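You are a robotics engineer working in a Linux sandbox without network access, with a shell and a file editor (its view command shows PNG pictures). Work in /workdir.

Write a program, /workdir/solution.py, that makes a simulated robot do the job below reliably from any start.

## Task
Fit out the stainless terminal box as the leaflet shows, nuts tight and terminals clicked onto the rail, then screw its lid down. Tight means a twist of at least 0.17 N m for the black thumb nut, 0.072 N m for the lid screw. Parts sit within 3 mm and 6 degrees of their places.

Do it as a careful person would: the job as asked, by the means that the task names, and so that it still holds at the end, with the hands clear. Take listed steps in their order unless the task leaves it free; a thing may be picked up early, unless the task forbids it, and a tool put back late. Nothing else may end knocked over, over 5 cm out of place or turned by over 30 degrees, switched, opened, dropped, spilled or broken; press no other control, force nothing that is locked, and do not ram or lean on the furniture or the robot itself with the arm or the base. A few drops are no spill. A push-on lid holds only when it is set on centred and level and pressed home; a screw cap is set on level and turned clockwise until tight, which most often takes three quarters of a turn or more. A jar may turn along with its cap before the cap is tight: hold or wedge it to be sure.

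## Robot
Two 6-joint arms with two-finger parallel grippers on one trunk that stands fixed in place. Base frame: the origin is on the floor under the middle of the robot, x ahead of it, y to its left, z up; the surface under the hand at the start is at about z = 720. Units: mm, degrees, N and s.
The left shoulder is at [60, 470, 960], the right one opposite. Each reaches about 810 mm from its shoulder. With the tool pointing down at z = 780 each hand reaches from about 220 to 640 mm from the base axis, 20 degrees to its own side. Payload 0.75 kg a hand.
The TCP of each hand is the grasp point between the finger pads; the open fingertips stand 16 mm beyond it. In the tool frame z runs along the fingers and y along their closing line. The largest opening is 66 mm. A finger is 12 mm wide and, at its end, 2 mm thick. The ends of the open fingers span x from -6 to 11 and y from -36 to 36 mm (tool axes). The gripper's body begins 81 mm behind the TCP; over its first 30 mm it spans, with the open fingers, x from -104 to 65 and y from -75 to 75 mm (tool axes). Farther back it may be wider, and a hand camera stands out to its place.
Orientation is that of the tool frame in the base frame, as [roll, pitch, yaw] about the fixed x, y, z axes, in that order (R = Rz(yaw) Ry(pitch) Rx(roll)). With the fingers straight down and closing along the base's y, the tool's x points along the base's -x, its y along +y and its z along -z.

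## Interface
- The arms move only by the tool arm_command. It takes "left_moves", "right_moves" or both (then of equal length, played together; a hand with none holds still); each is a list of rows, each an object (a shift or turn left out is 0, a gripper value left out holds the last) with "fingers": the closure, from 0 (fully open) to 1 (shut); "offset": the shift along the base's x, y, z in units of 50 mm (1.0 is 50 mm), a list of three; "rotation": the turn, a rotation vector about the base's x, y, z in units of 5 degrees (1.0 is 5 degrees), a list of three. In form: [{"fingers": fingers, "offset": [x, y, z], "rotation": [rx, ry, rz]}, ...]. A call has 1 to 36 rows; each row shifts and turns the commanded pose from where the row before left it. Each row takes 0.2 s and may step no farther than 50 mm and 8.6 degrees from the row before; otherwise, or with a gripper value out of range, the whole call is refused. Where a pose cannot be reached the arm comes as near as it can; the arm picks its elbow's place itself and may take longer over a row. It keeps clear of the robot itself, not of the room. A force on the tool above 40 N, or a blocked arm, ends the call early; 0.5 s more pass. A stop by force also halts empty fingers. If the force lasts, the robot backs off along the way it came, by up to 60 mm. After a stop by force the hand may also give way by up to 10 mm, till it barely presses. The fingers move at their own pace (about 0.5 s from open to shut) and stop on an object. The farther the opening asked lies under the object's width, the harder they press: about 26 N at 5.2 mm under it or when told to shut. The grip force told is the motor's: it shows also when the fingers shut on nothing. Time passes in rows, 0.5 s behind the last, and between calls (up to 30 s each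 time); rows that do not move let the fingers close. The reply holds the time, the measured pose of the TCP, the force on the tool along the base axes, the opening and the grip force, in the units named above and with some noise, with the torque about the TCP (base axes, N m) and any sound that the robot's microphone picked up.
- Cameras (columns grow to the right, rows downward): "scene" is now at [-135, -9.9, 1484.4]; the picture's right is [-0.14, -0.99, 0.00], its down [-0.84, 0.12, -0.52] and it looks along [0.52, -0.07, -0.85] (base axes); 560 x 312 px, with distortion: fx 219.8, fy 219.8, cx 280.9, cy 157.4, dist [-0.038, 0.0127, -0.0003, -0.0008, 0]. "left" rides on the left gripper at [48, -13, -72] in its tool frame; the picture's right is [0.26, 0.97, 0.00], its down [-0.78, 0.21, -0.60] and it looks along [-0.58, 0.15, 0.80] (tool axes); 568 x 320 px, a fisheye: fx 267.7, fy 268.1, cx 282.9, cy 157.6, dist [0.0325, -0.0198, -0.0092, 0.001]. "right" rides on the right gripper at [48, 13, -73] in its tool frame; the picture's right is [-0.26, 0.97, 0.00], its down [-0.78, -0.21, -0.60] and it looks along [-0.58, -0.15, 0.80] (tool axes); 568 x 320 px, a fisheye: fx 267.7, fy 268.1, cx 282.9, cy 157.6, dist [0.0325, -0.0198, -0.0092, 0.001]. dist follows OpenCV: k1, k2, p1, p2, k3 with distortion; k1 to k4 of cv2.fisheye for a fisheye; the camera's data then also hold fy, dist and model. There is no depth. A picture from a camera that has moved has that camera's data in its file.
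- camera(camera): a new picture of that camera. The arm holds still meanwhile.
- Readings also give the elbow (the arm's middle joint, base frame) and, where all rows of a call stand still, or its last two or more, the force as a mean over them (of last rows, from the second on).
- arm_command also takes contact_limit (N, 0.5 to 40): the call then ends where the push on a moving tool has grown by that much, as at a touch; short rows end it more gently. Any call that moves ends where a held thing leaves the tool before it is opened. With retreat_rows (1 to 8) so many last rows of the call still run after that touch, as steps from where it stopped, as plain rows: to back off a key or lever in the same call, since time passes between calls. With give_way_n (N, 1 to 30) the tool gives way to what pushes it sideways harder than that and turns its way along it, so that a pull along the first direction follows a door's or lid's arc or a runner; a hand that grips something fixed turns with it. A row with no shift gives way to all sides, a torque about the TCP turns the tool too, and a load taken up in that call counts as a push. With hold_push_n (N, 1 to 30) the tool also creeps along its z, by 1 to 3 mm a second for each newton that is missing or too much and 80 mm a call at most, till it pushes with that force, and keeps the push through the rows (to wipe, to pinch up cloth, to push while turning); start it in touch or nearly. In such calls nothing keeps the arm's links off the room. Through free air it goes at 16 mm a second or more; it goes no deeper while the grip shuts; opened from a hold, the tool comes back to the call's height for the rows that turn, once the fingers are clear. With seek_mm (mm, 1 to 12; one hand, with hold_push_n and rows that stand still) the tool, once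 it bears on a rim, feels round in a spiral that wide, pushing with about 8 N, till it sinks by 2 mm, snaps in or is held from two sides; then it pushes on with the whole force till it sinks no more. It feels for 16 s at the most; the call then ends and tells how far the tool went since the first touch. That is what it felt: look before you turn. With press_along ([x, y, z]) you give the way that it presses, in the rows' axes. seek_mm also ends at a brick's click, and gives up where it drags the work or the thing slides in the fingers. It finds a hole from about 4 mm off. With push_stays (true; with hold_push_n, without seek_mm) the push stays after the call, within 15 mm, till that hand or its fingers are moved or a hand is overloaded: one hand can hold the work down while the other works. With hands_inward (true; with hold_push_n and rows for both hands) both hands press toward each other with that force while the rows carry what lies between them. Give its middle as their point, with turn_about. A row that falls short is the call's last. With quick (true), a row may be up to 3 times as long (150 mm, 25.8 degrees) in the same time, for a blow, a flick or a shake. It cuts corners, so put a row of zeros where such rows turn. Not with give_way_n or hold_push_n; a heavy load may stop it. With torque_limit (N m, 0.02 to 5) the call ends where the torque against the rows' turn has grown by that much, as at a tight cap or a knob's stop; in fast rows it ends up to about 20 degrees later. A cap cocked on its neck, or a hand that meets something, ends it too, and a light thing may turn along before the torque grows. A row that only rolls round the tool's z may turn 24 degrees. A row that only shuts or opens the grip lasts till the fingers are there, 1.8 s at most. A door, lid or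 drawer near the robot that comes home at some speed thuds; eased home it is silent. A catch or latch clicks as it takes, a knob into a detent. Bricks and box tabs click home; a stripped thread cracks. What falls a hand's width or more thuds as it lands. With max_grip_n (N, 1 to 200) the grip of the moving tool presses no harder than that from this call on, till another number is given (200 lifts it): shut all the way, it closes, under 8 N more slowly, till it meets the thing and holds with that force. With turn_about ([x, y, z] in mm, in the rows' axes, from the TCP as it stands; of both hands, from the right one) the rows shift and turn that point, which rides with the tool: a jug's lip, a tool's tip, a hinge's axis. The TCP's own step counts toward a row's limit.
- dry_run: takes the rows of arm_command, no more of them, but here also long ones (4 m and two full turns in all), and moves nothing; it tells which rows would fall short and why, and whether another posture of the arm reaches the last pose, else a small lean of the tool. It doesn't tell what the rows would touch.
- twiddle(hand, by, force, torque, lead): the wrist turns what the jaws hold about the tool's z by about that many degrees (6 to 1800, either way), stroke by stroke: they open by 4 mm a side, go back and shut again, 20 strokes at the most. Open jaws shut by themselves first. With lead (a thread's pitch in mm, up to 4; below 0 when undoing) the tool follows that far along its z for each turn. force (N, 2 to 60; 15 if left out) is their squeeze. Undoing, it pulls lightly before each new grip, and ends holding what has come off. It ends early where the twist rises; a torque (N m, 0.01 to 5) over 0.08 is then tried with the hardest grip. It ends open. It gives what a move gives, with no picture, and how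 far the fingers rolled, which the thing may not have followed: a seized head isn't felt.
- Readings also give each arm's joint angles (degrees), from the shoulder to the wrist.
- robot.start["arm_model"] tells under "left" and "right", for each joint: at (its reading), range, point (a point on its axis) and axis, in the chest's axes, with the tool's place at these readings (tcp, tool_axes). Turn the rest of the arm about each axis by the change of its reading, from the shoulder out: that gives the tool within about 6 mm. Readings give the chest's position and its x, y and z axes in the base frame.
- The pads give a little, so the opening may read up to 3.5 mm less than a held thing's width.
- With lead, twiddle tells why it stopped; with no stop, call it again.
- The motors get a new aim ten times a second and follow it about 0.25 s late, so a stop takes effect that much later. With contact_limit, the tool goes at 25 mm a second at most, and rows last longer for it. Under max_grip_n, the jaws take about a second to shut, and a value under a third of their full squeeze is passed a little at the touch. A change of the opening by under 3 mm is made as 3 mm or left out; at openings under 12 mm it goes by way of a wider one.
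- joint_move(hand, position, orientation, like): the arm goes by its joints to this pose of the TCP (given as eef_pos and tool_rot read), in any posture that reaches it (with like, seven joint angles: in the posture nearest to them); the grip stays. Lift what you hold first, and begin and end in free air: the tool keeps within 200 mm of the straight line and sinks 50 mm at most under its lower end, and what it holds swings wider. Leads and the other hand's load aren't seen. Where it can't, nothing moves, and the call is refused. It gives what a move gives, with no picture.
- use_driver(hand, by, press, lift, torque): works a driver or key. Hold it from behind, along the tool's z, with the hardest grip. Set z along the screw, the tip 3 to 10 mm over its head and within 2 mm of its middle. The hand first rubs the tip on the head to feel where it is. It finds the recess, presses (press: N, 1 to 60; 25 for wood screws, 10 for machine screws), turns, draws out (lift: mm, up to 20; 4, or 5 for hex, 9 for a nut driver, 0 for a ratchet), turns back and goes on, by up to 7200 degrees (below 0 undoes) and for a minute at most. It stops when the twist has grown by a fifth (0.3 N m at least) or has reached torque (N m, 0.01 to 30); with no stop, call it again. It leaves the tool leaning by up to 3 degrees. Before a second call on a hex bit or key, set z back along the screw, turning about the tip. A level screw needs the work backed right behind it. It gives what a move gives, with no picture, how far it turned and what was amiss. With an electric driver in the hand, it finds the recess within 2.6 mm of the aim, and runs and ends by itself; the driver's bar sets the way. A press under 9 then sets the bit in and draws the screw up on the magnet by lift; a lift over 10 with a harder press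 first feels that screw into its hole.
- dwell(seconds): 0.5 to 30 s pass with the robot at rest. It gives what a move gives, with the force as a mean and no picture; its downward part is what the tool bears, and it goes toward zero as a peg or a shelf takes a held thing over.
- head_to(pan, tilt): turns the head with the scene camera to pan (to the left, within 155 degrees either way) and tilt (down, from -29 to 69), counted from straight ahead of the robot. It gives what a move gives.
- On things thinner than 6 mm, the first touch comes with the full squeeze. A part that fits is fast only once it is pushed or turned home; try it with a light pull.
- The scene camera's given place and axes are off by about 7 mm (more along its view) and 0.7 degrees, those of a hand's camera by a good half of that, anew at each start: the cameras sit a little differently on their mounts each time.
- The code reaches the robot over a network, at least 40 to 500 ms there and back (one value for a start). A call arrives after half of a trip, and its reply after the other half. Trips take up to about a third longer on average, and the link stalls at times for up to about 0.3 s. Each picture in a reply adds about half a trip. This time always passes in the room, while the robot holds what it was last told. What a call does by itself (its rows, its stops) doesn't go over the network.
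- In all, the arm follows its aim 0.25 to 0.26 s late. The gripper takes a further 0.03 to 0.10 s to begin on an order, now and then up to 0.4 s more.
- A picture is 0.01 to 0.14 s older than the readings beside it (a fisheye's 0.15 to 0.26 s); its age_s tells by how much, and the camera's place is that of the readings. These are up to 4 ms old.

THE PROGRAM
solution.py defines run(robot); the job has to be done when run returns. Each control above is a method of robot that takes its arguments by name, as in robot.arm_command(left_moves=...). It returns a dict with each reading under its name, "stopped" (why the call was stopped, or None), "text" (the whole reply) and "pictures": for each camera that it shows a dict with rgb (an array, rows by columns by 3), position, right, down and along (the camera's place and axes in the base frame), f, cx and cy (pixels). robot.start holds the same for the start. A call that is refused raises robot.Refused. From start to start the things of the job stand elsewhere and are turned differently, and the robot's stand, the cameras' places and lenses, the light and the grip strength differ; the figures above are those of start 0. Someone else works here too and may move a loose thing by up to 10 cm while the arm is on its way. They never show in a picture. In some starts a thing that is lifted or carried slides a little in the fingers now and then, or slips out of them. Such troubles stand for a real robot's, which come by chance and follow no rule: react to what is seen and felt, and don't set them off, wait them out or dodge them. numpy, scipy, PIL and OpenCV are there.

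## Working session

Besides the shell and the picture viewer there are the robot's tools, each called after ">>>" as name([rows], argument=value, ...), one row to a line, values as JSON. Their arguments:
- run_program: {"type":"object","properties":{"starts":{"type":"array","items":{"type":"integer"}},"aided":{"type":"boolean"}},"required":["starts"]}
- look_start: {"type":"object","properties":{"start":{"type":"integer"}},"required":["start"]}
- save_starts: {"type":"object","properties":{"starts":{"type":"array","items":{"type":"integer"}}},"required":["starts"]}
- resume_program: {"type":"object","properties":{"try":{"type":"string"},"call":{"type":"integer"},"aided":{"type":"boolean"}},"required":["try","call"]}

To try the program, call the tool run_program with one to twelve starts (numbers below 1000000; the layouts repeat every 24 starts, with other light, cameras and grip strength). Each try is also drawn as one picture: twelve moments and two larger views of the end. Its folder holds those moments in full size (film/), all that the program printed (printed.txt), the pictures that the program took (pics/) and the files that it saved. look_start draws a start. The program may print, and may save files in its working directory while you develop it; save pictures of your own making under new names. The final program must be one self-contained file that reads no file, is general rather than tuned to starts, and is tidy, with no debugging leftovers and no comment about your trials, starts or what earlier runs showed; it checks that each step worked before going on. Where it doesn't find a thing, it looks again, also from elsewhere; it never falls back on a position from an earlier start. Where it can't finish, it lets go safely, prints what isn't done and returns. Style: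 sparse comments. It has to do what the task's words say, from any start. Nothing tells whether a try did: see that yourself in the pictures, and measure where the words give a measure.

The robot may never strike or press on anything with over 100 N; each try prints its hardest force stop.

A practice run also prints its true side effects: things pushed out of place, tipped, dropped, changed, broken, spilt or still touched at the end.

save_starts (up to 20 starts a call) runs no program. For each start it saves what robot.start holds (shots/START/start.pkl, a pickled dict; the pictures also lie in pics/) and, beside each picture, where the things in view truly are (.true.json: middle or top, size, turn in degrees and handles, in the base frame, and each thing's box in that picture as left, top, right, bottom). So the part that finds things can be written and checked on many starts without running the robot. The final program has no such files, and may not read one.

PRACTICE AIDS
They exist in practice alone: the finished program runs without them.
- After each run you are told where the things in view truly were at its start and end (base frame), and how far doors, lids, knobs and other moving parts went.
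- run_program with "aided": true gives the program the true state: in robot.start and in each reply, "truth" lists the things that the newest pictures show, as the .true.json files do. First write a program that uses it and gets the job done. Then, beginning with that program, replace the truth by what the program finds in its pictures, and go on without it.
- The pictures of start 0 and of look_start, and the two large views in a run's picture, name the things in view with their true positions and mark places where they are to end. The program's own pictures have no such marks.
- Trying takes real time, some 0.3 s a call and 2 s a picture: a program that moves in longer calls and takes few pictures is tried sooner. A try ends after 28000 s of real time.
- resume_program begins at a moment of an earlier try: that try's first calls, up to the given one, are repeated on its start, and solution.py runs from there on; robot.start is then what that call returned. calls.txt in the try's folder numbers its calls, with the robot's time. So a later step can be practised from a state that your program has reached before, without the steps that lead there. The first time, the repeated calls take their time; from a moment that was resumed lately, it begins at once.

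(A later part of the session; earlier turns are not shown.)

```bash
cd /workdir && wc -l src/*.py && cat src/j_job.py
```

```text
   185 src/a_geom.py
    71 src/b_kin.py
   155 src/c_parts.py
   123 src/d_belief.py
   237 src/e_arm.py
   357 src/f_see.py
   207 src/g_scene.py
   378 src/h_plan.py
   471 src/i_hand.py
   344 src/j_job.py
  2528 total


# ---------------------------------------------------------------- fitting the parts

PATIENCE = 6000


class Seat:
    """Where a part belongs in a frame; it is let go at `release` and first meets its mate `entry` above that."""

    def __init__(self, frame, local, entry, clear, release=np.eye(4)):
        self.frame, self.local, self.entry, self.clear, self.release = frame, local, entry, clear, release

    def pose(self):
        return self.frame.pose() @ self.local @ self.release


class Job(Handler):
    def aim(self, arm, seat, height=0.0, aside=np.zeros(6)):
        return nudge(shift(z=height) @ seat.pose() @ arm.twin, aside) @ inv(arm.held.local)

    def height(self, thing, seat):
        return thing.pose()[2, 3] - seat.pose()[2, 3]

    def offer(self, choices, seat, spare=11, extra=0.0):
        """Brings a part to just above where it meets its mate."""
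        kind = choices[0].kind
        move = self.fetch(choices, lambda terrain: endings(terrain, self.arms, kind, seat.pose() @ np.array(kind.twins), spare) + extra)
        arm = move.arm
        arm.twin, arm.sounds = kind.twins[move.place], ""
        self.bring(arm, seat)
        return arm

    def bring(self, arm, seat):
        if arm.held.kind is SCREW:
            self.gauge(arm)
        self.go(arm, arm.solve(self.aim(arm, seat, seat.clear)))
        self.recheck(arm, self.box)

    def steer(self, arm, seat, height, aside=np.zeros(6), across=0.7, **options):
        thing = arm.held
        angle = np.clip(40 / thing.model.radius, 0.35, 2.0)
        return arm.settle(self.aim(arm, seat, height, aside), across, 2.0, (max(angle, 1), max(angle, 1), angle), thing.local[:3, 3], **options)

    def line_up(self, arm, seat, aside=np.zeros(6)):
        arm.line(self.aim(arm, seat, seat.entry + 6, aside), 10, learn=True)
        self.steer(arm, seat, seat.entry + 5, aside, 1.5, tries=2)
        self.recheck(arm, self.box)
        self.steer(arm, seat, seat.entry + 4, aside, learn=False)

    def wiggle(self, arm, seat, radius, press, turns=3, aside=np.zeros(6)):
        """Presses lightly and circles, so that a part on the rim of its hole drops in."""
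        thing = arm.held
        height, f = self.height(thing, seat), np.linspace(0, 1, 8 * turns + 1)[1:]
        r, a = radius * np.minimum(1.2 * f, 9 - 9 * f), 2 * np.pi * turns * f
        yaw = np.degrees(r / thing.model.radius) * np.sin(1.6 * a) * (thing.model.radius > 40)
        path = [self.aim(arm, seat, height, d + aside) for d in np.c_[r * np.cos(a), r * np.sin(a), np.zeros((len(f), 3)), yaw]]
        arm.follow(arm.solve(np.array(path)), push=-press * EZ)

    def lower(self, arm, seat, to, step=6, aside=np.zeros(6), pushes=(0, 1.2, 2.5)):
        """Goes down by steps, pushing a little where it sticks, and tells whether the part got so far."""
        thing, stuck = arm.held, 0
        for _ in range(20):
            before = self.height(thing, seat)
            if before < to + 0.7 or stuck == len(pushes):
                break
            goal = max(to - 1.5, before - step)
            q = arm.toward(self.aim(arm, seat, goal, aside), thing.local[:3, 3], np.array([0.7, 0.7, 1, 1, 1, 0.5]))
            arm.follow(np.linspace(arm.q, q, 3)[1:], push=np.outer((0.5, 1), -pushes[stuck] * EZ))
            stuck = stuck + 1 if before - self.height(thing, seat) < 0.25 * (before - goal) else 0
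        return self.height(thing, seat) < to + 0.7

    def work_down(self, arm, seat, to, radii, aside=np.zeros(6), slack=0.7):
        """Lowers the held part, with a wiggle wherever it is held up."""
        for radius in (*radii, None):
            self.lower(arm, seat, to, aside=aside)
            if self.height(arm.held, seat) < to + slack or arm.snapped():
                return True
            if radius:
                self.wiggle(arm, seat, radius, 1.0 if arm.held.kind is SCREW else 2.0, 2 + (radius > 3), aside)
        return False

    def dab(self, arm, seat):
        """Sets a thin part down at places round its hole, without dragging it, until it sinks in."""
        inward = 0.5 * unit((arm.shoulder - seat.pose()[:3, 3]) * (1, 1, 0))
        for n in range(6):
            aside = np.r_[inward[:2] + (n > 0) * self.random.normal(0, 0.7, 2), 0, 0, 0, 0]
            if n:
                self.steer(arm, seat, self.height(arm.held, seat) + 3.5, aside, 0.5, tries=2, learn=False)
            if self.lower(arm, seat, seat.entry - 5.5, 4.5, aside, (0,)):
                return True
        return False

    def insert(self, arm, seat, to, slack=2.0, aside=np.zeros(6), radii=(2.5, 4.5)):
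        """Gets the held part past the rim of its mate and down to a height."""
        for _ in range(3):
            self.line_up(arm, seat, aside)
            if self.work_down(arm, seat, max(to, seat.entry - 3.5), radii, aside) and self.work_down(arm, seat, to, (1.5, 3), aside, slack):
                return
        arm.held.failures += 1
        raise Trouble(f"the {arm.held} does not go in")

    def press(self, arm, forces):
        """Presses the held part down ever harder until it snaps in."""
        q = arm.q
        for force in forces:
            arm.follow([q] * 3, 1, push=np.outer((force - 4, force - 2, force), -EZ))
            if arm.snapped():
                break
        arm.follow([arm.q] * 2, 1, push=np.outer((force / 2, 0.5), -EZ))

    def leave(self, arm, seat, opening, exact=0.7):
        thing = arm.held
        self.let_go(arm, seat.frame, opening)
        thing.local = thing.local @ inv(arm.twin)
        thing.loosen(spread(1, 1, 20, 10, 10, 2))
        thing.pin(seat.local, exact, exact, 1.5, 1, 1, exact)
        thing.fitted = True
        self.back_off(arm, thing)
        return thing

    def check(self, arm, thing, seat):
        """Looks whether the part lies in its seat; if it lies elsewhere, it counts as loose again."""
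        thing.loosen(spread(1, 1, 1.5, *[60 / thing.model.radius] * 3))
        taken = []
        while not self.look(arm, [self.box, thing]).get(thing) and len(taken) < 3:
            _, q, _ = self.vantage([arm], apply(thing.pose(), thing.model.corners), 300 + thing.model.radius, taken)
            self.go(arm, q)
            taken.append(q)
            thing.loosen(spread(1.5, 1.5, 2, *[100 / thing.model.radius] * 3))
        off = gap(thing.within(seat.frame), seat.local)
        if np.linalg.norm(off[:3]) > 3.5 or np.linalg.norm(off[3:]) > 6:
            thing.fitted = False
            raise Trouble(f"the {thing} does not lie in its place")

    def loose(self, things, colour=None):
        return [t for t in things if not t.fitted and colour in (None, t.colour)]

    def fit_plate(self):
        seat = Seat(self.box, shift(z=POST_TOP), 9, 60, shift(z=13) @ spin(x=5))
        arm = self.offer([self.plate], seat, 5)
        self.insert(arm, seat, -3, 7)
        self.check(arm, self.leave(arm, seat, 17), seat)

    def fit_rail(self):
        seat = Seat(self.box, shift(z=PLATE_TOP), STUD_TOP - PLATE_TOP, 45)
        arm = self.offer([self.rail], seat)
        self.insert(arm, seat, 0)
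        self.press(arm, (6, 10))
        self.check(arm, self.leave(arm, seat, 43), seat)

    def start_nut(self, stud):
        seat = Seat(self.box, shift(*stud, RAIL_FLOOR), STUD_TOP - RAIL_FLOOR - 6.5, 34, shift(z=6.5))
        arm = self.offer(self.loose(self.nuts), seat, 7)
        self.insert(arm, seat, 0, 3)
        self.leave(arm, seat, 31, 0.3)

    def fit_terminal(self, place):
        seat = Seat(self.box, shift(ROW_PITCH * (place - 4), 0, RAIL_TOP - 5), 5, 43)
        # fingers that lean over the neighbour would clamp it as well
        over = np.array([[(twin @ g.tool)[0, 2] * (place > 0) for g in TERMINAL.grasps] * len(self.arms) for twin in TERMINAL.twins])
        arm = self.offer(self.loose(self.terminals, ROW[place]), seat, extra=np.where(over > 0.4, np.inf, 6 * np.maximum(over - 0.1, 0)))
        if arm.held.colour != ROW[place]:
            raise Trouble(f"the terminal in the fingers is {arm.held.colour}")
        along = self.box.pose()[:3, 0]
        aside = np.r_[4.5 * along, 0, 0, 0]
        self.steer(arm, seat, seat.clear - 4, aside, 1.5)
        self.insert(arm, seat, 0.5, 1.8, aside, (2, 3))
        for n in range(4):
            self.steer(arm, seat, self.height(arm.held, seat), -0.1 * aside, 0.8, tries=2, learn=False, push=-EZ - 1.2 * n * along)
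            self.recheck(arm, self.box)
            off = gap(arm.held.within(self.box), seat.local @ arm.twin)
            if np.linalg.norm(off[:2]) < 1.8 or arm.snapped():
                break
        if np.linalg.norm(off[:2]) < 2.7 and not arm.snapped():
            self.press(arm, (10, 14, 18, 23))
        if not arm.snapped():
            raise Trouble(f"the {arm.held} does not click onto the rail")
        self.look(arm, [self.box, self.leave(arm, seat, 59)])

    def fit_entry(self, x):
        seat = Seat(self.box, shift(x, -76.25, NOTCH_FLOOR), BOX_TOP - NOTCH_FLOOR, 48)
        arm = self.offer(self.loose(self.entries), seat)
        self.insert(arm, seat, 0)
        self.press(arm, (8, 14))
        self.check(arm, self.leave(arm, seat, 38), seat)

    def fit_lid(self):
        seat = Seat(self.box, shift(z=LID_SEAT), 7.5, 30)
        arm = self.offer([self.lid], seat)
        self.insert(arm, seat, 0)
        self.press(arm, (6, 12))
        self.check(arm, self.leave(arm, seat, arm.grasp.opening), seat)

    def start_screw(self, hole):
        seat = Seat(self.lid, shift(*hole, LID_THICKNESS), 11.5, 26, shift(z=6))
        arm = self.offer(self.loose(self.screws), seat)
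        for n in range(4):
            if n:
                self.bring(arm, seat)
            self.line_up(arm, seat)
            before = self.view
            head = before.silhouette(SCREW_HEAD, arm.held.pose()) > 0.5
            if self.dab(arm, seat) and self.work_down(arm, seat, 0, (1.5,), slack=2.5):
                self.recheck(arm, self.lid)
                if resemblance(before, self.view, head) > 0.76:
                    return self.leave(arm, seat, 15, 0.3)
        raise Trouble(f"the {arm.held} does not go in")

    def fastener(self, frame, local):
        """The nut or screw that was put at this place, if any."""
        place = (frame.pose() @ local)[:3, 3]
        return next((t for t in self.nuts + self.screws if t.fitted and np.linalg.norm(t.pose()[:3, 3] - place) < 20), None)

    def stroke(self, arm, path, bear, twist):
        """Grips, turns and lets go; tells whether the fingers held something, and whether it resisted with the twist."""
        opening, tight = arm.opening, False
        try:
            if twist:
                arm.follow(path[[0] * bear + [0]], 1, push=-1.5 * EZ, jaws=(bear, 0))
                arm.follow(path[1:], push=-1.5 * EZ, torque_limit=twist)
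            else:
                arm.follow(np.r_[path[[0] * bear], path[1:]], push=-1.5 * EZ, jaws=(bear, 0))
        except Trouble as trouble:
            tight = "torque" in str(trouble)
            if not tight and "left the tool" not in str(trouble):
                raise
        gripped = arm.width > 0.8 * (opening - 7)
        if not arm.anchored:
            arm.jaws(opening)
            arm.anchor()
        back = np.r_[[arm.q], path[np.abs(path - arm.q).sum(1).argmin()::-1]]
        arm.follow(back, 1, push=0.7 * EZ * (bear > 0), learn=not bear, jaws=(1, opening))
        return gripped, tight and gripped

    def screw_down(self, frame, local, grasps, turns, twists, bear):
        """Turns a nut or screw by a number of turns in a range, until it resists with these twists in a row (zero: the fingers' most)."""
        thing = self.fastener(frame, local)
        terrain, opening = self.terrain(thing), grasps[0].width + 7
        cost, arm, grasp, first, last = best_stroke(terrain, self.arms, frame.pose() @ local, grasps, opening)
        if not np.isfinite(cost):
            raise Trouble(f"no room to turn the {thing}")
        span = first - last

        def tools():
            return np.array([frame.pose() @ local @ spin(z=a) @ grasp.tool for a in np.linspace(first, last, int(span / 7.6) + 2)])

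        arm.opening = opening
        self.go(arm, self.hover(terrain, arm, tools()[0], 30))
        self.look(arm, [self.box, frame])
        arm.line(shift(z=5) @ tools()[0], learn=True)
        stops, misses, felt = 0, 0, False
        while stops < len(twists) and misses < 4 and thing.turned < 360 * turns[1]:
            arm.settle(shift(z=bear / 2) @ tools()[0], 1.6, 1.5, 2.5, tries=3, learn=not bear)
            twist = twists[stops] * (stops > 0 or thing.turned + span > 360 * turns[0])
            gripped, tight = self.stroke(arm, arm.solve(tools())[:7 if stops else None], bear, twist)
            if gripped:
                thing.turned += span / 2 if stops or tight else span - 6
                stops, felt, misses = stops + 1 if tight or stops and not twist else 0, felt or tight, 0
            else:
                misses += 1
                thing.turned += span / 4 * (thing.turned > 180 * turns[0])
                arm.anchor()
                self.look(arm, [self.box, frame])
        self.back_off(arm, thing, 35)
        if misses == 4 and not thing.turned:
            thing.forget()
        if misses == 4:
            raise Trouble(f"the fingers do not get hold of the {thing}")
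        if not felt:
            print(f"A {thing} is turned in as far as the fingers can, but its twist was not felt.")

    def tighten_nut(self, stud):
        if not self.fastener(self.box, shift(*stud, RAIL_FLOOR)):
            self.start_nut(stud)
        self.screw_down(self.box, shift(*stud, RAIL_FLOOR), NUT_TURNING, (4.4, 8.5), (0.12, 0.17, 0.17), 0)

    def tighten_screw(self, hole):
        if not self.fastener(self.lid, shift(*hole, LID_THICKNESS)):
            self.start_screw(hole)
        self.screw_down(self.lid, shift(*hole, LID_THICKNESS), SCREW_TURNING, (3.6, 6.4), (0.03, 0, 0.03, 0), 3)

    def free_screws(self):
        """Sweeps out the screws that will be beyond the fingers, while there are parts left to do it with."""
        closed = copy(self.lid)
        closed.parent, closed.local = self.box, shift(z=LID_SEAT)
        for _ in range(10):
            with suppress(Trouble):
                self.locate(self.screws, len(LID_HOLES))
            for screw in [t for t in self.screws if t.parent]:
                later = Terrain([closed] + [t for t in self.fixtures + self.screws if t.parent and t is not screw], self.box)
                if graspable(later, self.arms, SCREW, screw.pose()) > 50 and plan_skew(later, self.arms, screw, self.random).cost > 15:
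                    self.sweep(screw, later)
                    break
            else:
                return

    def survey(self):
        self.begin()
        self.search(lambda: all(t.parent for t in self.parts), 380)

    def steps(self):
        yield "finding the parts", self.survey
        yield "freeing the lid screws", partial(self.attempt, self.free_screws, 2)
        yield "the mounting plate", self.fit_plate
        yield "the rail", self.fit_rail
        for n, stud in enumerate(STUDS, 1):
            yield f"thumb nut {n}", partial(self.tighten_nut, stud)
        for n, colour in enumerate(ROW):
            yield f"terminal {n + 1} ({colour})", partial(self.fit_terminal, n)
        for n, x in enumerate(NOTCHES, 1):
            yield f"cable entry {n}", partial(self.fit_entry, x)
        yield "the lid", self.fit_lid
        for n, hole in enumerate(LID_HOLES, 1):
            yield f"lid screw {n}", partial(self.start_screw, hole)
        for n, hole in enumerate(LID_HOLES, 1):
            yield f"tightening lid screw {n}", partial(self.tighten_screw, hole)

    def attempt(self, step, tries=8):
        """Does a step, beginning anew after each trouble; tells whether it got done."""
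        for _ in range(tries):
            if step != self.park and max(arm.reply["time"] for arm in self.arms) > PATIENCE:
                break
            try:
                if self.box.parent:
                    self.recover()
                step()
                return True
            except Exception as trouble:
                print(trouble)
        return False

    def work(self):
        steps = list(self.steps())
        while steps and self.attempt(steps[0][1]):
            steps.pop(0)
        if self.box.parent and not self.attempt(self.park, 3):
            for arm in self.arms:
                arm.jaws(66)
        print("Not done: " + ", ".join(name for name, _ in steps) if steps else "The box is fitted out and closed.")


def run(robot):
    Job(robot).work()
```

```bash
cd /workdir && cat src/h_plan.py && grep -n "rests" src/*.py
```

```text
# ---------------------------------------------------------------- room for the hand

def lattice(x0, x1, y0, y1, z0, z1, step=22):
    """Points on the surface of a block."""
    lines = [np.linspace(a, b, int(np.ceil((b - a) / step)) + 1) for a, b in ((x0, x1), (y0, y1), (z0, z1))]
    P = np.stack(np.meshgrid(*lines), -1).reshape(-1, 3)
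    return P[((P == (x0, y0, z0)) | (P == (x1, y1, z1))).any(1)]


def hand_points():
    """Points of the shut hand, how each moves as it opens, and its class: tip, finger or body."""
    (blade, _), (root, _) = finger_solids()
    rings = [(1 - f) * blade[:4] + f * blade[4:8] for f in (0, 0.1, 0.2, 0.32, 0.45, 0.6, 0.8, 1)]
    rings = [np.r_[r, (r[[0, 2]] + r[[1, 3]]) / 2] for r in rings]
    finger = np.concatenate(rings + [root[4:], (root[:4] + root[[4, 10, 11, 5]]) / 2])
    grade = (np.arange(len(finger)) >= 30).astype(int)
    body = np.concatenate([lattice(-28, 16, -75, 75, -98, -76), lattice(38, 66, -28, 28, -92, -62, 30),
                           lattice(-113, -65, -21, 21, -140, -95, 24), lattice(-62, 30, -30, 30, -190, -100, 46)])
    return (np.r_[finger, finger * (1, -1, 1), body], np.repeat([0.5, -0.5, 0], [len(finger), len(finger), len(body)]),
            np.r_[grade, grade, np.full(len(body), 2)])


def bench_top(box, step, margin):
    """A grid of points on the bench, to which the box is bolted."""
    x, y = np.meshgrid(np.arange(BENCH[0] + margin, BENCH[1] - margin, step), np.arange(BENCH[2] + margin, BENCH[3] - margin, step))
    return apply(box, np.c_[x.ravel(), y.ravel(), 0 * x.ravel()])


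def on_bench(box, P, margin):
    x, y, _ = np.moveaxis(apply(inv(box), P), -1, 0)
    return (x > BENCH[0] + margin) & (x < BENCH[1] - margin) & (y > BENCH[2] + margin) & (y < BENCH[3] - margin)


class Terrain:
    """Heights of all that stands on the bench, widened by several margins."""

    CORNER, SIZE, RADII = np.array([-60, -850]), np.array([1000, 1600]), (2, 5, 10, 18, 30, 55)
    POINTS, SLIDE, CLASS = hand_points()
    # for tips, fingers and body: which widening, and how far above it
    TIGHT, ROOMY, WIDE = ((0, 1, 2), (-1, 1, 5)), ((1, 2, 3), (-1, 4, 14)), ((3, 3, 4), (18, 18, 22))

    def __init__(self, things, box):
        self.box = box.pose()
        shapes = [(apply(t.pose(), s.points), t.kind.margin) for t in things for s in t.model.solids]
        self.maps = np.zeros((len(self.RADII), *self.SIZE), np.uint8)
        for P, margin in sorted(shapes + [(s.points, 0) for s in TRUNK.solids], key=lambda s: s[0][:, 2].max()):
            outline = cv2.convexHull((P[:, :2] - self.CORNER)[:, ::-1].round().astype(np.int32))
            top = int(np.clip(P[:, 2].max() - TABLE + 0.5, 0, 255))
            for heights, radius in zip(self.maps, self.RADII):
                cv2.fillConvexPoly(heights, outline, top)
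                cv2.polylines(heights, [outline], True, top, 2 * (radius + margin))

    def above(self, P, level):
        cell = np.clip((P[..., :2] - self.CORNER + 0.5).astype(np.int32), 0, self.SIZE - 1)
        return P[..., 2] - TABLE - self.maps[level, cell[..., 0], cell[..., 1]]

    def clears(self, P):
        """Which points touch nothing; low ones may be a little way under the trunk."""
        return (self.above(P, 0) > -1) | (np.abs(P[..., 0] - TRUNK_FRONT + 10) < 15) & (P[..., 2] < TABLE + 24)

    def free(self, arm, q, opening, *margins):
        """For each set of margins, which postures leave the hand and forearm that much room."""
        T = arm.poses(q).astype(np.float32)
        P = self.POINTS.astype(np.float32) @ np.swapaxes(T[:, :3, :3], 1, 2) + T[:, None, :3, 3]
        P += (np.reshape(opening, (-1, 1)) * self.SLIDE).astype(np.float32)[..., None] * T[:, None, :3, 1]
        joints = chain(q + arm.joints.offset)[2]
        forearm = apply(arm.base.pose(), np.linspace(joints[:, 2], joints[:, 3], 8, axis=1))
        clear = ((self.above(forearm, 4) > 45) & (self.above(forearm, 5) > 18)).all(1)
        return [clear & (self.above(P, np.take(levels, self.CLASS)) > np.take(heights, self.CLASS)).all(1) for levels, heights in margins]

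    def passable(self, arm, path, margins):
        path = np.asarray(path)
        if not np.isfinite(path).all() or not self.free(arm, path, max(arm.width, arm.opening), margins)[0].all():
            return False
        if arm.held is None or margins is self.TIGHT:
            return True
        T = arm.poses(path) @ arm.held.local
        P = np.r_[arm.held.model.corners, arm.held.model.P[::4]]
        return (self.above(P @ np.swapaxes(T[:, :3, :3], 1, 2) + T[:, None, :3, 3], margins[0][1]) > margins[1][1] + 2).all()

    def rate(self, arm, tools, opening, lean_cost=0.7, roll=0.2):
        """How awkward each tool pose is for the arm; inf where it cannot be taken."""
        shape, tools = tools.shape[:-2], tools.reshape(-1, 4, 4)
        cost = np.full(len(tools), np.inf)
        k = np.flatnonzero((np.abs(tools[:, 2, 1]) < roll) & (tools[:, 2, 2] < -0.5))
        q = arm.solve(tools[k])
        ok = within_range(q)
        k, q = k[ok], q[ok]
        tight, roomy = self.free(arm, q, np.broadcast_to(opening, shape).ravel()[k], self.TIGHT, self.ROOMY)
        lean = np.degrees(np.arccos(np.minimum(-tools[k, 2, 2], 1))) / 30
        cost[k] = np.where(tight, 3.0 * ~roomy + strain(q) + lean_cost * lean ** 2 * np.where(tools[k, 2, 0] < 0, 1.6, 1), np.inf)
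        return cost.reshape(shape)

    def spots(self, kind, count=9, apart=65):
        """Free places on the table, spread out, where a part may be set down."""
        room = ndimage.distance_transform_edt(self.maps[0, ::5, ::5] == 0) * 5
        least = np.sort(np.ptp(kind.model.corners, axis=0))[1] / 2 + 14
        P = bench_top(self.box, 10, 50)[:, :2].astype(int)
        P = P[(P[:, 0] > 230) & (P[:, 0] < 620)]
        room = room[tuple(((P - self.CORNER) // 5).T)]
        worth = np.where(room > least, np.minimum(room - least, 50) - 0.12 * np.abs(P[:, 1]) - 0.1 * np.abs(P[:, 0] - 300), -np.inf)
        found = []
        while len(found) < count and np.isfinite(worth.max()):
            found.append(P[worth.argmax()])
            worth[np.linalg.norm(P - found[-1], axis=1) < apart] = -np.inf
        return found

    def vacant(self, kind, poses, level):
        """Which poses put a part on the bench and clear of all else."""
        P = np.r_[kind.model.corners, kind.model.P[::3]] @ np.swapaxes(poses[:, :3, :3], 1, 2) + poses[:, None, :3, 3]
        return ((self.above(P * (1, 1, 0), level) == -TABLE) & on_bench(self.box, P, -15)).all(1)

    def stages(self, kind, *spacing, tumbled=False):
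        """Poses in which the part could wait on the table."""
        poses = np.array([shift(x, y, TABLE) @ spin(z=yaw) @ rest for x, y in self.spots(kind, *spacing)
                          for rest in kind.rests[:None if tumbled else 2 if kind is TERMINAL else 1]
                          for yaw in range(0, 360, 15 if kind.mass > 0.05 else 30)]).reshape(-1, 4, 4)
        return poses[self.vacant(kind, poses, 2)]


def strain(q):
    """Grows as a posture nears the joints' limits, a straight elbow or a straight wrist."""
    low, high = JOINT_LOW + (10, 10, 16, 25, 14, 25), JOINT_HIGH - (10, 8, 10, 25, 8, 25)
    return (np.maximum(low - q, 0) + np.maximum(q - high, 0)) @ (0.1, 0.2, 0.13, 0.08, 0.12, 0.08)


def downward(yaw, roll, lean):
    """Orientations of the tool, reckoned from straight down."""
    return Rotation.from_euler("ZXY", np.c_[yaw, roll, lean], degrees=True).as_matrix() @ turn((0, 180, 0))


def tools_at(places, R, point=TIP):
    """Tool poses with these orientations that put a point of the tool at these places."""
    T = np.tile(np.eye(4), (len(R), 1, 1))
    T[:, :3, :3], T[:, :3, 3] = R, places - (R @ np.asarray(point)[..., None])[..., 0]
    return T


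def eased(a, b, pace=1.0):
    """Joint path from a to b, one posture for each row."""
    T = forward(np.linspace(a, b, 5))
    length = sum(np.linalg.norm(gap(v, u).reshape(2, 3), axis=1) for u, v in zip(T, T[1:]))
    n = int((length / (40, 7)).max() / pace) + 2
    speed = np.minimum(np.minimum(np.arange(n), np.arange(n)[::-1]) * 0.6 + 0.4, 1)
    return a + np.outer(np.cumsum(speed) / speed.sum(), b - a)


def ladder(arm, q, drift=0 * EZ):
    """Postures that lift the hand from q, as straight as the arm's reach lets it."""
    rungs, T = [q], arm.poses(q)
    for height in (20, 45, 75, 110, 150, 200, 260):
        U = pose(height * EZ + min(height, 150) * drift) @ T
        wrist = U[:3, 3] - HAND * U[:3, 2] - arm.base.pose()[:3, 3]
        U[:2, 3] -= unit(wrist[:2]) * max(0, np.hypot(*wrist[:2]) - np.sqrt(max(601 ** 2 - wrist[2] ** 2, 0)))
        r = arm.solve(U)
        rungs.append(r if within_range(r, 4) and np.abs(r - rungs[-1]).max() < 35 else rungs[-1] - (0, 5, 0, 0, 0, 0))
    return rungs + [np.r_[q[0], arm.home[1:5], q[5]]]


def exits(terrain, arm, q, drift, margins):
    """The ways up from a posture that end with so much room."""
    rungs, ways = ladder(arm, q, drift), []
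    for i, rung in enumerate(rungs):
        if i > (1 if drift.any() else 2) and not terrain.passable(arm, np.linspace(rungs[i - 1], rung, 6)[1:], Terrain.TIGHT):
            break
        if terrain.passable(arm, [rung], margins):
            ways.append(rungs[:i + 1])
    return ways


def route(terrain, arm, goal):
    """A joint path that rises, crosses over everything with room to spare and comes down."""
    slants = [turn((0, 0, a)) @ EX * slope for slope in (0.35, 0.9) for a in range(0, 360, 45)]
    for drifts, margins in product(([0 * EZ], [0 * EZ] + slants), (Terrain.WIDE, Terrain.ROOMY)):
        ends = [[way for drift in drifts for way in exits(terrain, arm, q, drift, margins)] for q in (arm.q, goal)]
        pairs = sorted(product(*ends), key=lambda pair: sum((len(way) - 1) ** 1.5 for way in pair))
        for up, down in pairs[::len(pairs) // 200 + 1]:
            if terrain.passable(arm, np.r_[[up[-1]], eased(up[-1], down[-1], 0.3)], margins):
                return climb(up) + list(eased(up[-1], down[-1], 0.7 if arm.load > 0.1 else 1)) + climb(down[::-1])
    raise Trouble("no free way for the arm")


def climb(rungs):
    return [q for a, b in zip(rungs, rungs[1:]) for q in np.linspace(a, b, 3)[1:]]


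# ---------------------------------------------------------------- which hand takes a part, how, and where to

REGRASP = 5.0


class Move:
    """One carry: the arm, its grasp, the twin under which the part is taken, and where it goes."""

    def __init__(self, cost, arm, grasp, twin, place, final):
        self.cost, self.arm, self.grasp, self.twin, self.place, self.final = cost, arm, grasp, twin, place, final


def rating(terrain, arms, poses, grasps, lean_cost=0.7, spare=11):
    """Cost of holding a part in each pose (rows) with each arm and grasp (columns)."""
    tools, opening = np.array([g.tool for g in grasps]), np.array([min(g.opening, g.width + spare) for g in grasps])
    extra = np.array([g.cost / 2 for g in grasps])
    return np.concatenate([terrain.rate(a, poses[:, None] @ tools, opening, lean_cost) + extra for a in arms], 1).astype(np.float32)


def endings(terrain, arms, kind, goals, spare=11):
    """Cost of fitting a part in each goal pose, with each arm and grasp."""
    ends = rating(terrain, arms, np.array(goals), kind.grasps, 2.5, spare)
    ends[:, np.tile([not g.final for g in kind.grasps], len(arms))] = np.inf
    return ends


def plan(terrain, arms, thing, ends, grasps=None):
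    """The first of the cheapest series of carries that brings a part to one of the endings."""
    kind, grasps, here = thing.kind, grasps or thing.kind.grasps, thing.pose()
    starts = rating(terrain, arms, here @ np.array(kind.twins), grasps)
    starts += min(thing.failures, 3) * np.random.default_rng(thing.failures).uniform(0, 2, starts.shape[1])
    total, stages = starts.min(0) + ends, None
    tumbled = kind in (NUT, ENTRY) and here[2, 2] < 0.9
    for enough, spacing in ((REGRASP, (9, 65)), (np.inf, (40, 25))):
        if total.min() < enough or not np.isfinite(starts.min()):
            break
        stages = terrain.stages(kind, *spacing, tumbled=tumbled)
        held = rating(terrain, arms, stages, grasps)
        left = (held + ends.min(0)).min(1, initial=np.inf) + REGRASP
        for _ in range(2):
            left = np.minimum(left, (held + (held + left[:, None]).min(0, initial=np.inf)).min(1, initial=np.inf) + REGRASP)
        left += np.linalg.norm(stages[:, :2, 3] - here[:2, 3], axis=1) / 400
        total = np.r_[starts.min(0) + ends, starts.min(0) + held + left[:, None]]
    place, column = np.unravel_index(total.argmin(), total.shape)
    final = place < len(ends)
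    return Move(total[place, column], arms[column // len(grasps)], grasps[column % len(grasps)], kind.twins[starts[:, column].argmin()],
                place if final else stages[place - len(ends)], final)


def graspable(terrain, arms, kind, T):
    return rating(terrain, arms, T @ np.array(kind.twins), kind.grasps).min()


def body_pinches(thing, random, n):
    """Pinches round a part's middle: the tool with and without its roll, the part's pose once held, widths, openings, costs."""
    here, middle = thing.pose(), thing.middle()
    corners = apply(here, thing.model.corners) - middle
    height = np.ptp(corners[:, 2])
    yaw, roll, lean, aside, level = (random.uniform(-1, 1, (n, 5)) * (180, 30 * (height > 20), 55, 0.3, 0.15)).T
    line = downward(yaw, 0 * roll, lean)[:, :, 1]
    width = 2 * np.abs(line @ corners.T).max(1)
    axes = here[:3, 2:3] if thing.kind is SCREW else np.hstack([(here @ t)[:3, :3] for t in thing.kind.twins])
    skew = np.degrees(np.arccos(np.minimum(np.abs(line @ axes).max(1), 1)))
    tips = middle + np.outer(level * height, EZ) + np.cross(line, EZ) * thing.model.radius * aside[:, None]
    cost = np.where(width < 60, skew / 5 + np.abs(roll) / 8 + 8 * np.abs(aside) + 5 * level, np.inf)
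    if thing.kind is SCREW:
        cost = np.where((skew < 14) & (np.abs(aside) < 0.15), cost + 6, np.inf)
    return [tools_at(tips, downward(yaw, r, lean)) for r in (roll, 0 * roll)], np.tile(here, (n, 1, 1)), width, np.minimum(width + 11, 65), cost


def head_pinches(screw, random, n):
    """The same for a lying screw, whose head is pinched right on the table and turns square as the fingers shut."""
    here = screw.pose()
    head = np.r_[apply(here, 2 * EZ)[:2], TABLE + 0.3]
    skew, roll, lean = (random.uniform(-1, 1, (n, 3)) * (50, 30, 56)).T
    yaw = heading(here[:3, 2]) + skew + 180 * random.integers(2, size=n)
    opening = 6 + 2 * np.maximum(4.5, 7 * np.tan(np.radians(np.abs(skew))) + 2 / np.cos(np.radians(skew)))
    tools = []
    for R in (downward(yaw, roll, lean), downward(yaw, 0 * roll, lean)):
        corner = TIP - 5 * np.outer(np.clip(3 * R[:, 2, 0], -1, 1), EX)
        tools.append(tools_at(head + np.outer((opening / 2 + 1) * np.abs(R[:, 2, 1]) + 1.7 * (np.abs(lean) < 20) * np.abs(R[:, 2, 0]), EZ), R, corner))
    return tools, tools_at(head, rotations(2, skew), head) @ here, np.full(n, 8), opening, np.abs(skew) / 10 + np.abs(roll) / 4


def plan_skew(terrain, arms, thing, random, n=12000):
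    """A pinch from any side, good enough to carry a small part into the open."""
    here, middle = thing.pose(), thing.middle()
    stages = np.array([shift(*p) @ spin(z=a) @ shift(*-middle[:2]) @ here for p in terrain.spots(thing.kind) for a in range(0, 360, 30)])
    best = Move(np.inf, *[None] * 5)
    pinches = [way(thing, random, n) for way in (body_pinches, head_pinches)[:1 + (thing.kind is SCREW)]]
    for arm, ((approaches, tools), held, width, opening, cost) in product(arms if len(stages) else (), pinches):
        start = cost + terrain.rate(arm, approaches, opening, roll=0.6)
        k = np.argsort(start)[:40]
        grasps = [Grasp(inv(held[i]) @ tools[i], width[i], 0, False, inv(here) @ approaches[i], opening[i]) for i in k]
        total = start[k] + rating(terrain, [arm], stages, grasps) + np.arange(len(stages))[:, None] // 12 / 3
        place, column = np.unravel_index(total.argmin(), total.shape)
        best = min(best, Move(total.min(), arm, grasps[column], np.eye(4), stages[place], False), key=lambda m: m.cost)
    return best


def plan_sweeps(terrain, later, arms, thing, broom):
    """Stances and ways in which a held part pushes a small one to where it is later easy to take, and their cost with each grasp."""
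    here, middle, grasps, sweeps = thing.pose(), thing.middle() * (1, 1, 0), BROOMS[broom][0], []
    stances, extra = map(np.array, zip(*BROOMS[broom][1]))
    for angle, length in product(range(0, 360, 10), (50, 85, 125, 170, 220)):
        way = turn((0, 0, angle)) @ EX * length
        path = np.array([pose(way * f) for f in np.linspace(0, 1, 4 * (length // 24) + 1)])
        if not terrain.vacant(thing.kind, path[1:] @ here, 0).all():
            continue
        ends = [pose(middle + way * (1 - 12 / length)) @ spin(z=a) @ pose(-middle) @ here for a in ((0, 90, 180, 270) if thing.kind is SCREW else (0,))]
        worth = np.mean([min(25, graspable(later, arms, thing.kind, T)) for T in ends])
        if worth > 22:
            continue
        starts = pose(middle + TABLE * EZ) @ spin(z=angle) @ shift(x=((apply(here, thing.model.corners) - middle) @ unit(way)).min()) @ stances
        P = np.r_[broom.model.corners, broom.model.P[::5]] @ np.swapaxes(starts[:, :3, :3], 1, 2) + starts[:, None, :3, 3]
        k, cost = np.flatnonzero(np.all([terrain.clears(P + T[:3, 3]).all(1) for T in path], 0)), 0
        for T in path[::len(path) // 4]:
            cost = np.maximum(cost, rating(terrain, arms, T @ starts[k], grasps, spare=0))
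            k, cost = k[np.isfinite(cost).any(1)], cost[np.isfinite(cost).any(1)]
        sweeps += [(starts[i], way, c + extra[i] + worth / 2 + length / 50) for i, c in zip(k, cost)]
    return sorted(sweeps, key=lambda s: s[2].min())[:60]


def top_presses(thing, random, n=100000):
    """Tool poses in which the shut fingers press on a flat top of a part, their costs, and the opening."""
    inward, middle = inv(thing.pose()), thing.middle()
    spot = middle + random.uniform(-1, 1, (n, 3)) * (1, 1, 0) * 0.6 * thing.model.radius
    sky = apply(inward, middle + 1e5 * EZ)
    tops = [1e5 * (1 - np.minimum(thing.model.entry(sky, apply(inward, spot + d) - sky), 2)) for d in 5 * np.r_[np.eye(2, 3), -np.eye(2, 3)]]
    spot = (spot + np.outer(tops[0], EZ))[(np.ptp(tops, axis=0) < 1) & (tops[0] > -1e3)]
    if not len(spot):
        raise Trouble(f"the {thing} has no flat top to press on")
    R = downward(*(random.uniform(-1, 1, (len(spot), 3)) * (180, 40, 55)).T)
    return tools_at(spot, R, TIP - 5 * np.outer(np.sign(R[:, 2, 0]), EX)), 4 * np.linalg.norm((spot - middle)[:, :2], axis=1) / thing.model.radius, 0


def bar_pinches(plate, random, n=20000):
    """The same for slanting pinches of the plate's bar."""
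    x, roll, lean = (random.uniform(-1, 1, (n, 3)) * (20, 32, 40)).T
    R = downward(heading(plate.pose()[:3, 0]) + 180 * random.integers(2, size=n), roll, lean)
    return tools_at(apply(plate.pose(), np.outer(x, EX) + (0, BAR, 11)) + np.outer(4 * np.abs(R[:, 2, 0]), EZ), R), np.abs(roll) / 8 + np.abs(x) / 20, 25


def plan_drag(terrain, arms, thing, random):
    """Cost, arm, tool pose, opening and way with which the fingers slide a part to a better place."""
    here, middle, kind = thing.pose(), thing.middle(), thing.kind
    ways = np.array([turn((0, 0, a)) @ EX * length for length in (35, 70, 110) for a in range(0, 360, 15)])
    ways = ways[[terrain.vacant(kind, np.array([pose(way * f) @ here for f in np.linspace(0.2, 1, 9)]), 0).all() for way in ways]]
    value = [min(20, graspable(terrain, arms, kind, pose(way) @ here)) + np.linalg.norm(way) / 60
             + min(np.linalg.norm(middle + way - a.shoulder) for a in arms) / 30
             - terrain.above((middle + way) * (1, 1, 0), 5) / 15 for way in ways]
    best = (np.inf, None, None, None, None)
    for holds in (bar_pinches, top_presses)[kind is not PLATE:]:
        tools, extra, opening = holds(thing, random)
        for arm in arms:
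            start = terrain.rate(arm, tools, opening, roll=1) + extra
            k = np.argsort(start)[:150]
            for i in np.argsort(value)[:20]:
                total = value[i] + start[k] + np.max([terrain.rate(arm, pose(ways[i] * f) @ tools[k], opening, roll=1) for f in (0.25, 0.5, 0.75, 1)], 0) / 2
                best = min(best, (total.min(), arm, tools[k[total.argmin()]], opening, ways[i]), key=lambda b: b[0])
        if np.isfinite(best[0]):
            break
    return best


def free_stage(terrain, arm, thing):
    """The handiest place on the table for the part that the arm holds."""
    kind = thing.kind
    as_held = np.array([shift(*p, TABLE) @ spin(z=yaw) @ kind.resting(kind.nearest_rest(thing.pose())[:3, :3])
                        for p in terrain.spots(kind) for yaw in range(0, 360, 30)]).reshape(-1, 4, 4)
    for stages in [terrain.stages(kind), as_held][not arm.grasp.square:]:
        stages = (stages[:, None] @ np.array(kind.twins)).reshape(-1, 4, 4)
        cost = rating(terrain, [arm], stages, [arm.grasp])[:, 0] + np.linalg.norm(stages[:, :2, 3] - thing.middle()[:2], axis=1) / 400
        if np.isfinite(cost).any():
            return stages[cost.argmin()]
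    raise Trouble(f"no room for the {thing}")


def best_stroke(terrain, arms, T, grasps, opening):
    """Cost, arm, grasp and the first and last yaw of the best clockwise stroke about the upright axis of T."""
    frames, options = np.array([T @ spin(z=-3 * i) for i in range(120)]), []
    for arm in arms:
        for grasp in grasps:
            tools = frames @ grasp.tool
            cost, q = terrain.rate(arm, tools, opening), arm.solve(tools)
            cost[~(np.abs(q - np.roll(q, 1, 0)).max(1) < 11)] = np.inf
            for n in (60, 48, 40, 32, 24, 20, 16, 12, 10, 8, 6, 5, 4):
                mean = np.lib.stride_tricks.sliding_window_view(np.r_[cost, cost[:n]], n + 1).mean(1) / 2 + 50 / n + grasp.cost
                options.append((mean.min(), arm, grasp, -3 * mean.argmin(), -3 * (mean.argmin() + n)))
    return min(options, key=lambda o: o[0])
src/c_parts.py:39:    def __init__(self, name, model, rests=((0, 0, 0),), twins=HALF_TURN[:1], grips=(), mass=0.01, spot=None, margin=0, clarity=1.0):
src/c_parts.py:42:        self.rests = [self.resting(turn(r)) for r in rests]
src/c_parts.py:51:        up = max(((rest @ twin)[2, :3] for rest in self.rests for twin in self.twins), key=lambda u: u @ T[2, :3])
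src/c_parts.py:122:    rests=[(0, 90, 0), (0, 0, 0), (0, 180, 0), (90, 0, 0)], twins=HALF_TURN,
src/c_parts.py:127:    rests=[(0, 0, 0), (0, 90, 0), (0, 180, 0)], twins=ANY_TURN,
src/c_parts.py:133:    rests=[(0, 0, 0), (-90, 0, 0), (0, 90, 0), (0, -90, 0), (0, 180, 0)],
src/c_parts.py:138:    rests=[(0, 83.5, 0)], twins=ANY_TURN, mass=0.002, clarity=0.7,
src/c_parts.py:151:                     [(shift(x=-11) @ twin @ TERMINAL.rests[3], 0) for twin in HALF_TURN]),
src/f_see.py:294:    for n, rest in enumerate(kind.rests):
src/f_see.py:313:            total = (0.6 * max(better, score - 0.03) + 0.4 * fit.quality) - 0.03 * (abs(T[2, 2] - kind.rests[0][2, 2]) > 0.5) - 0.06 * (T[2, 2] < -0.9)
src/g_scene.py:184:        """Enters a thing that rests on the table about at T."""
src/h_plan.py:118:                          for rest in kind.rests[:None if tumbled else 2 if kind is TERMINAL else 1]
```

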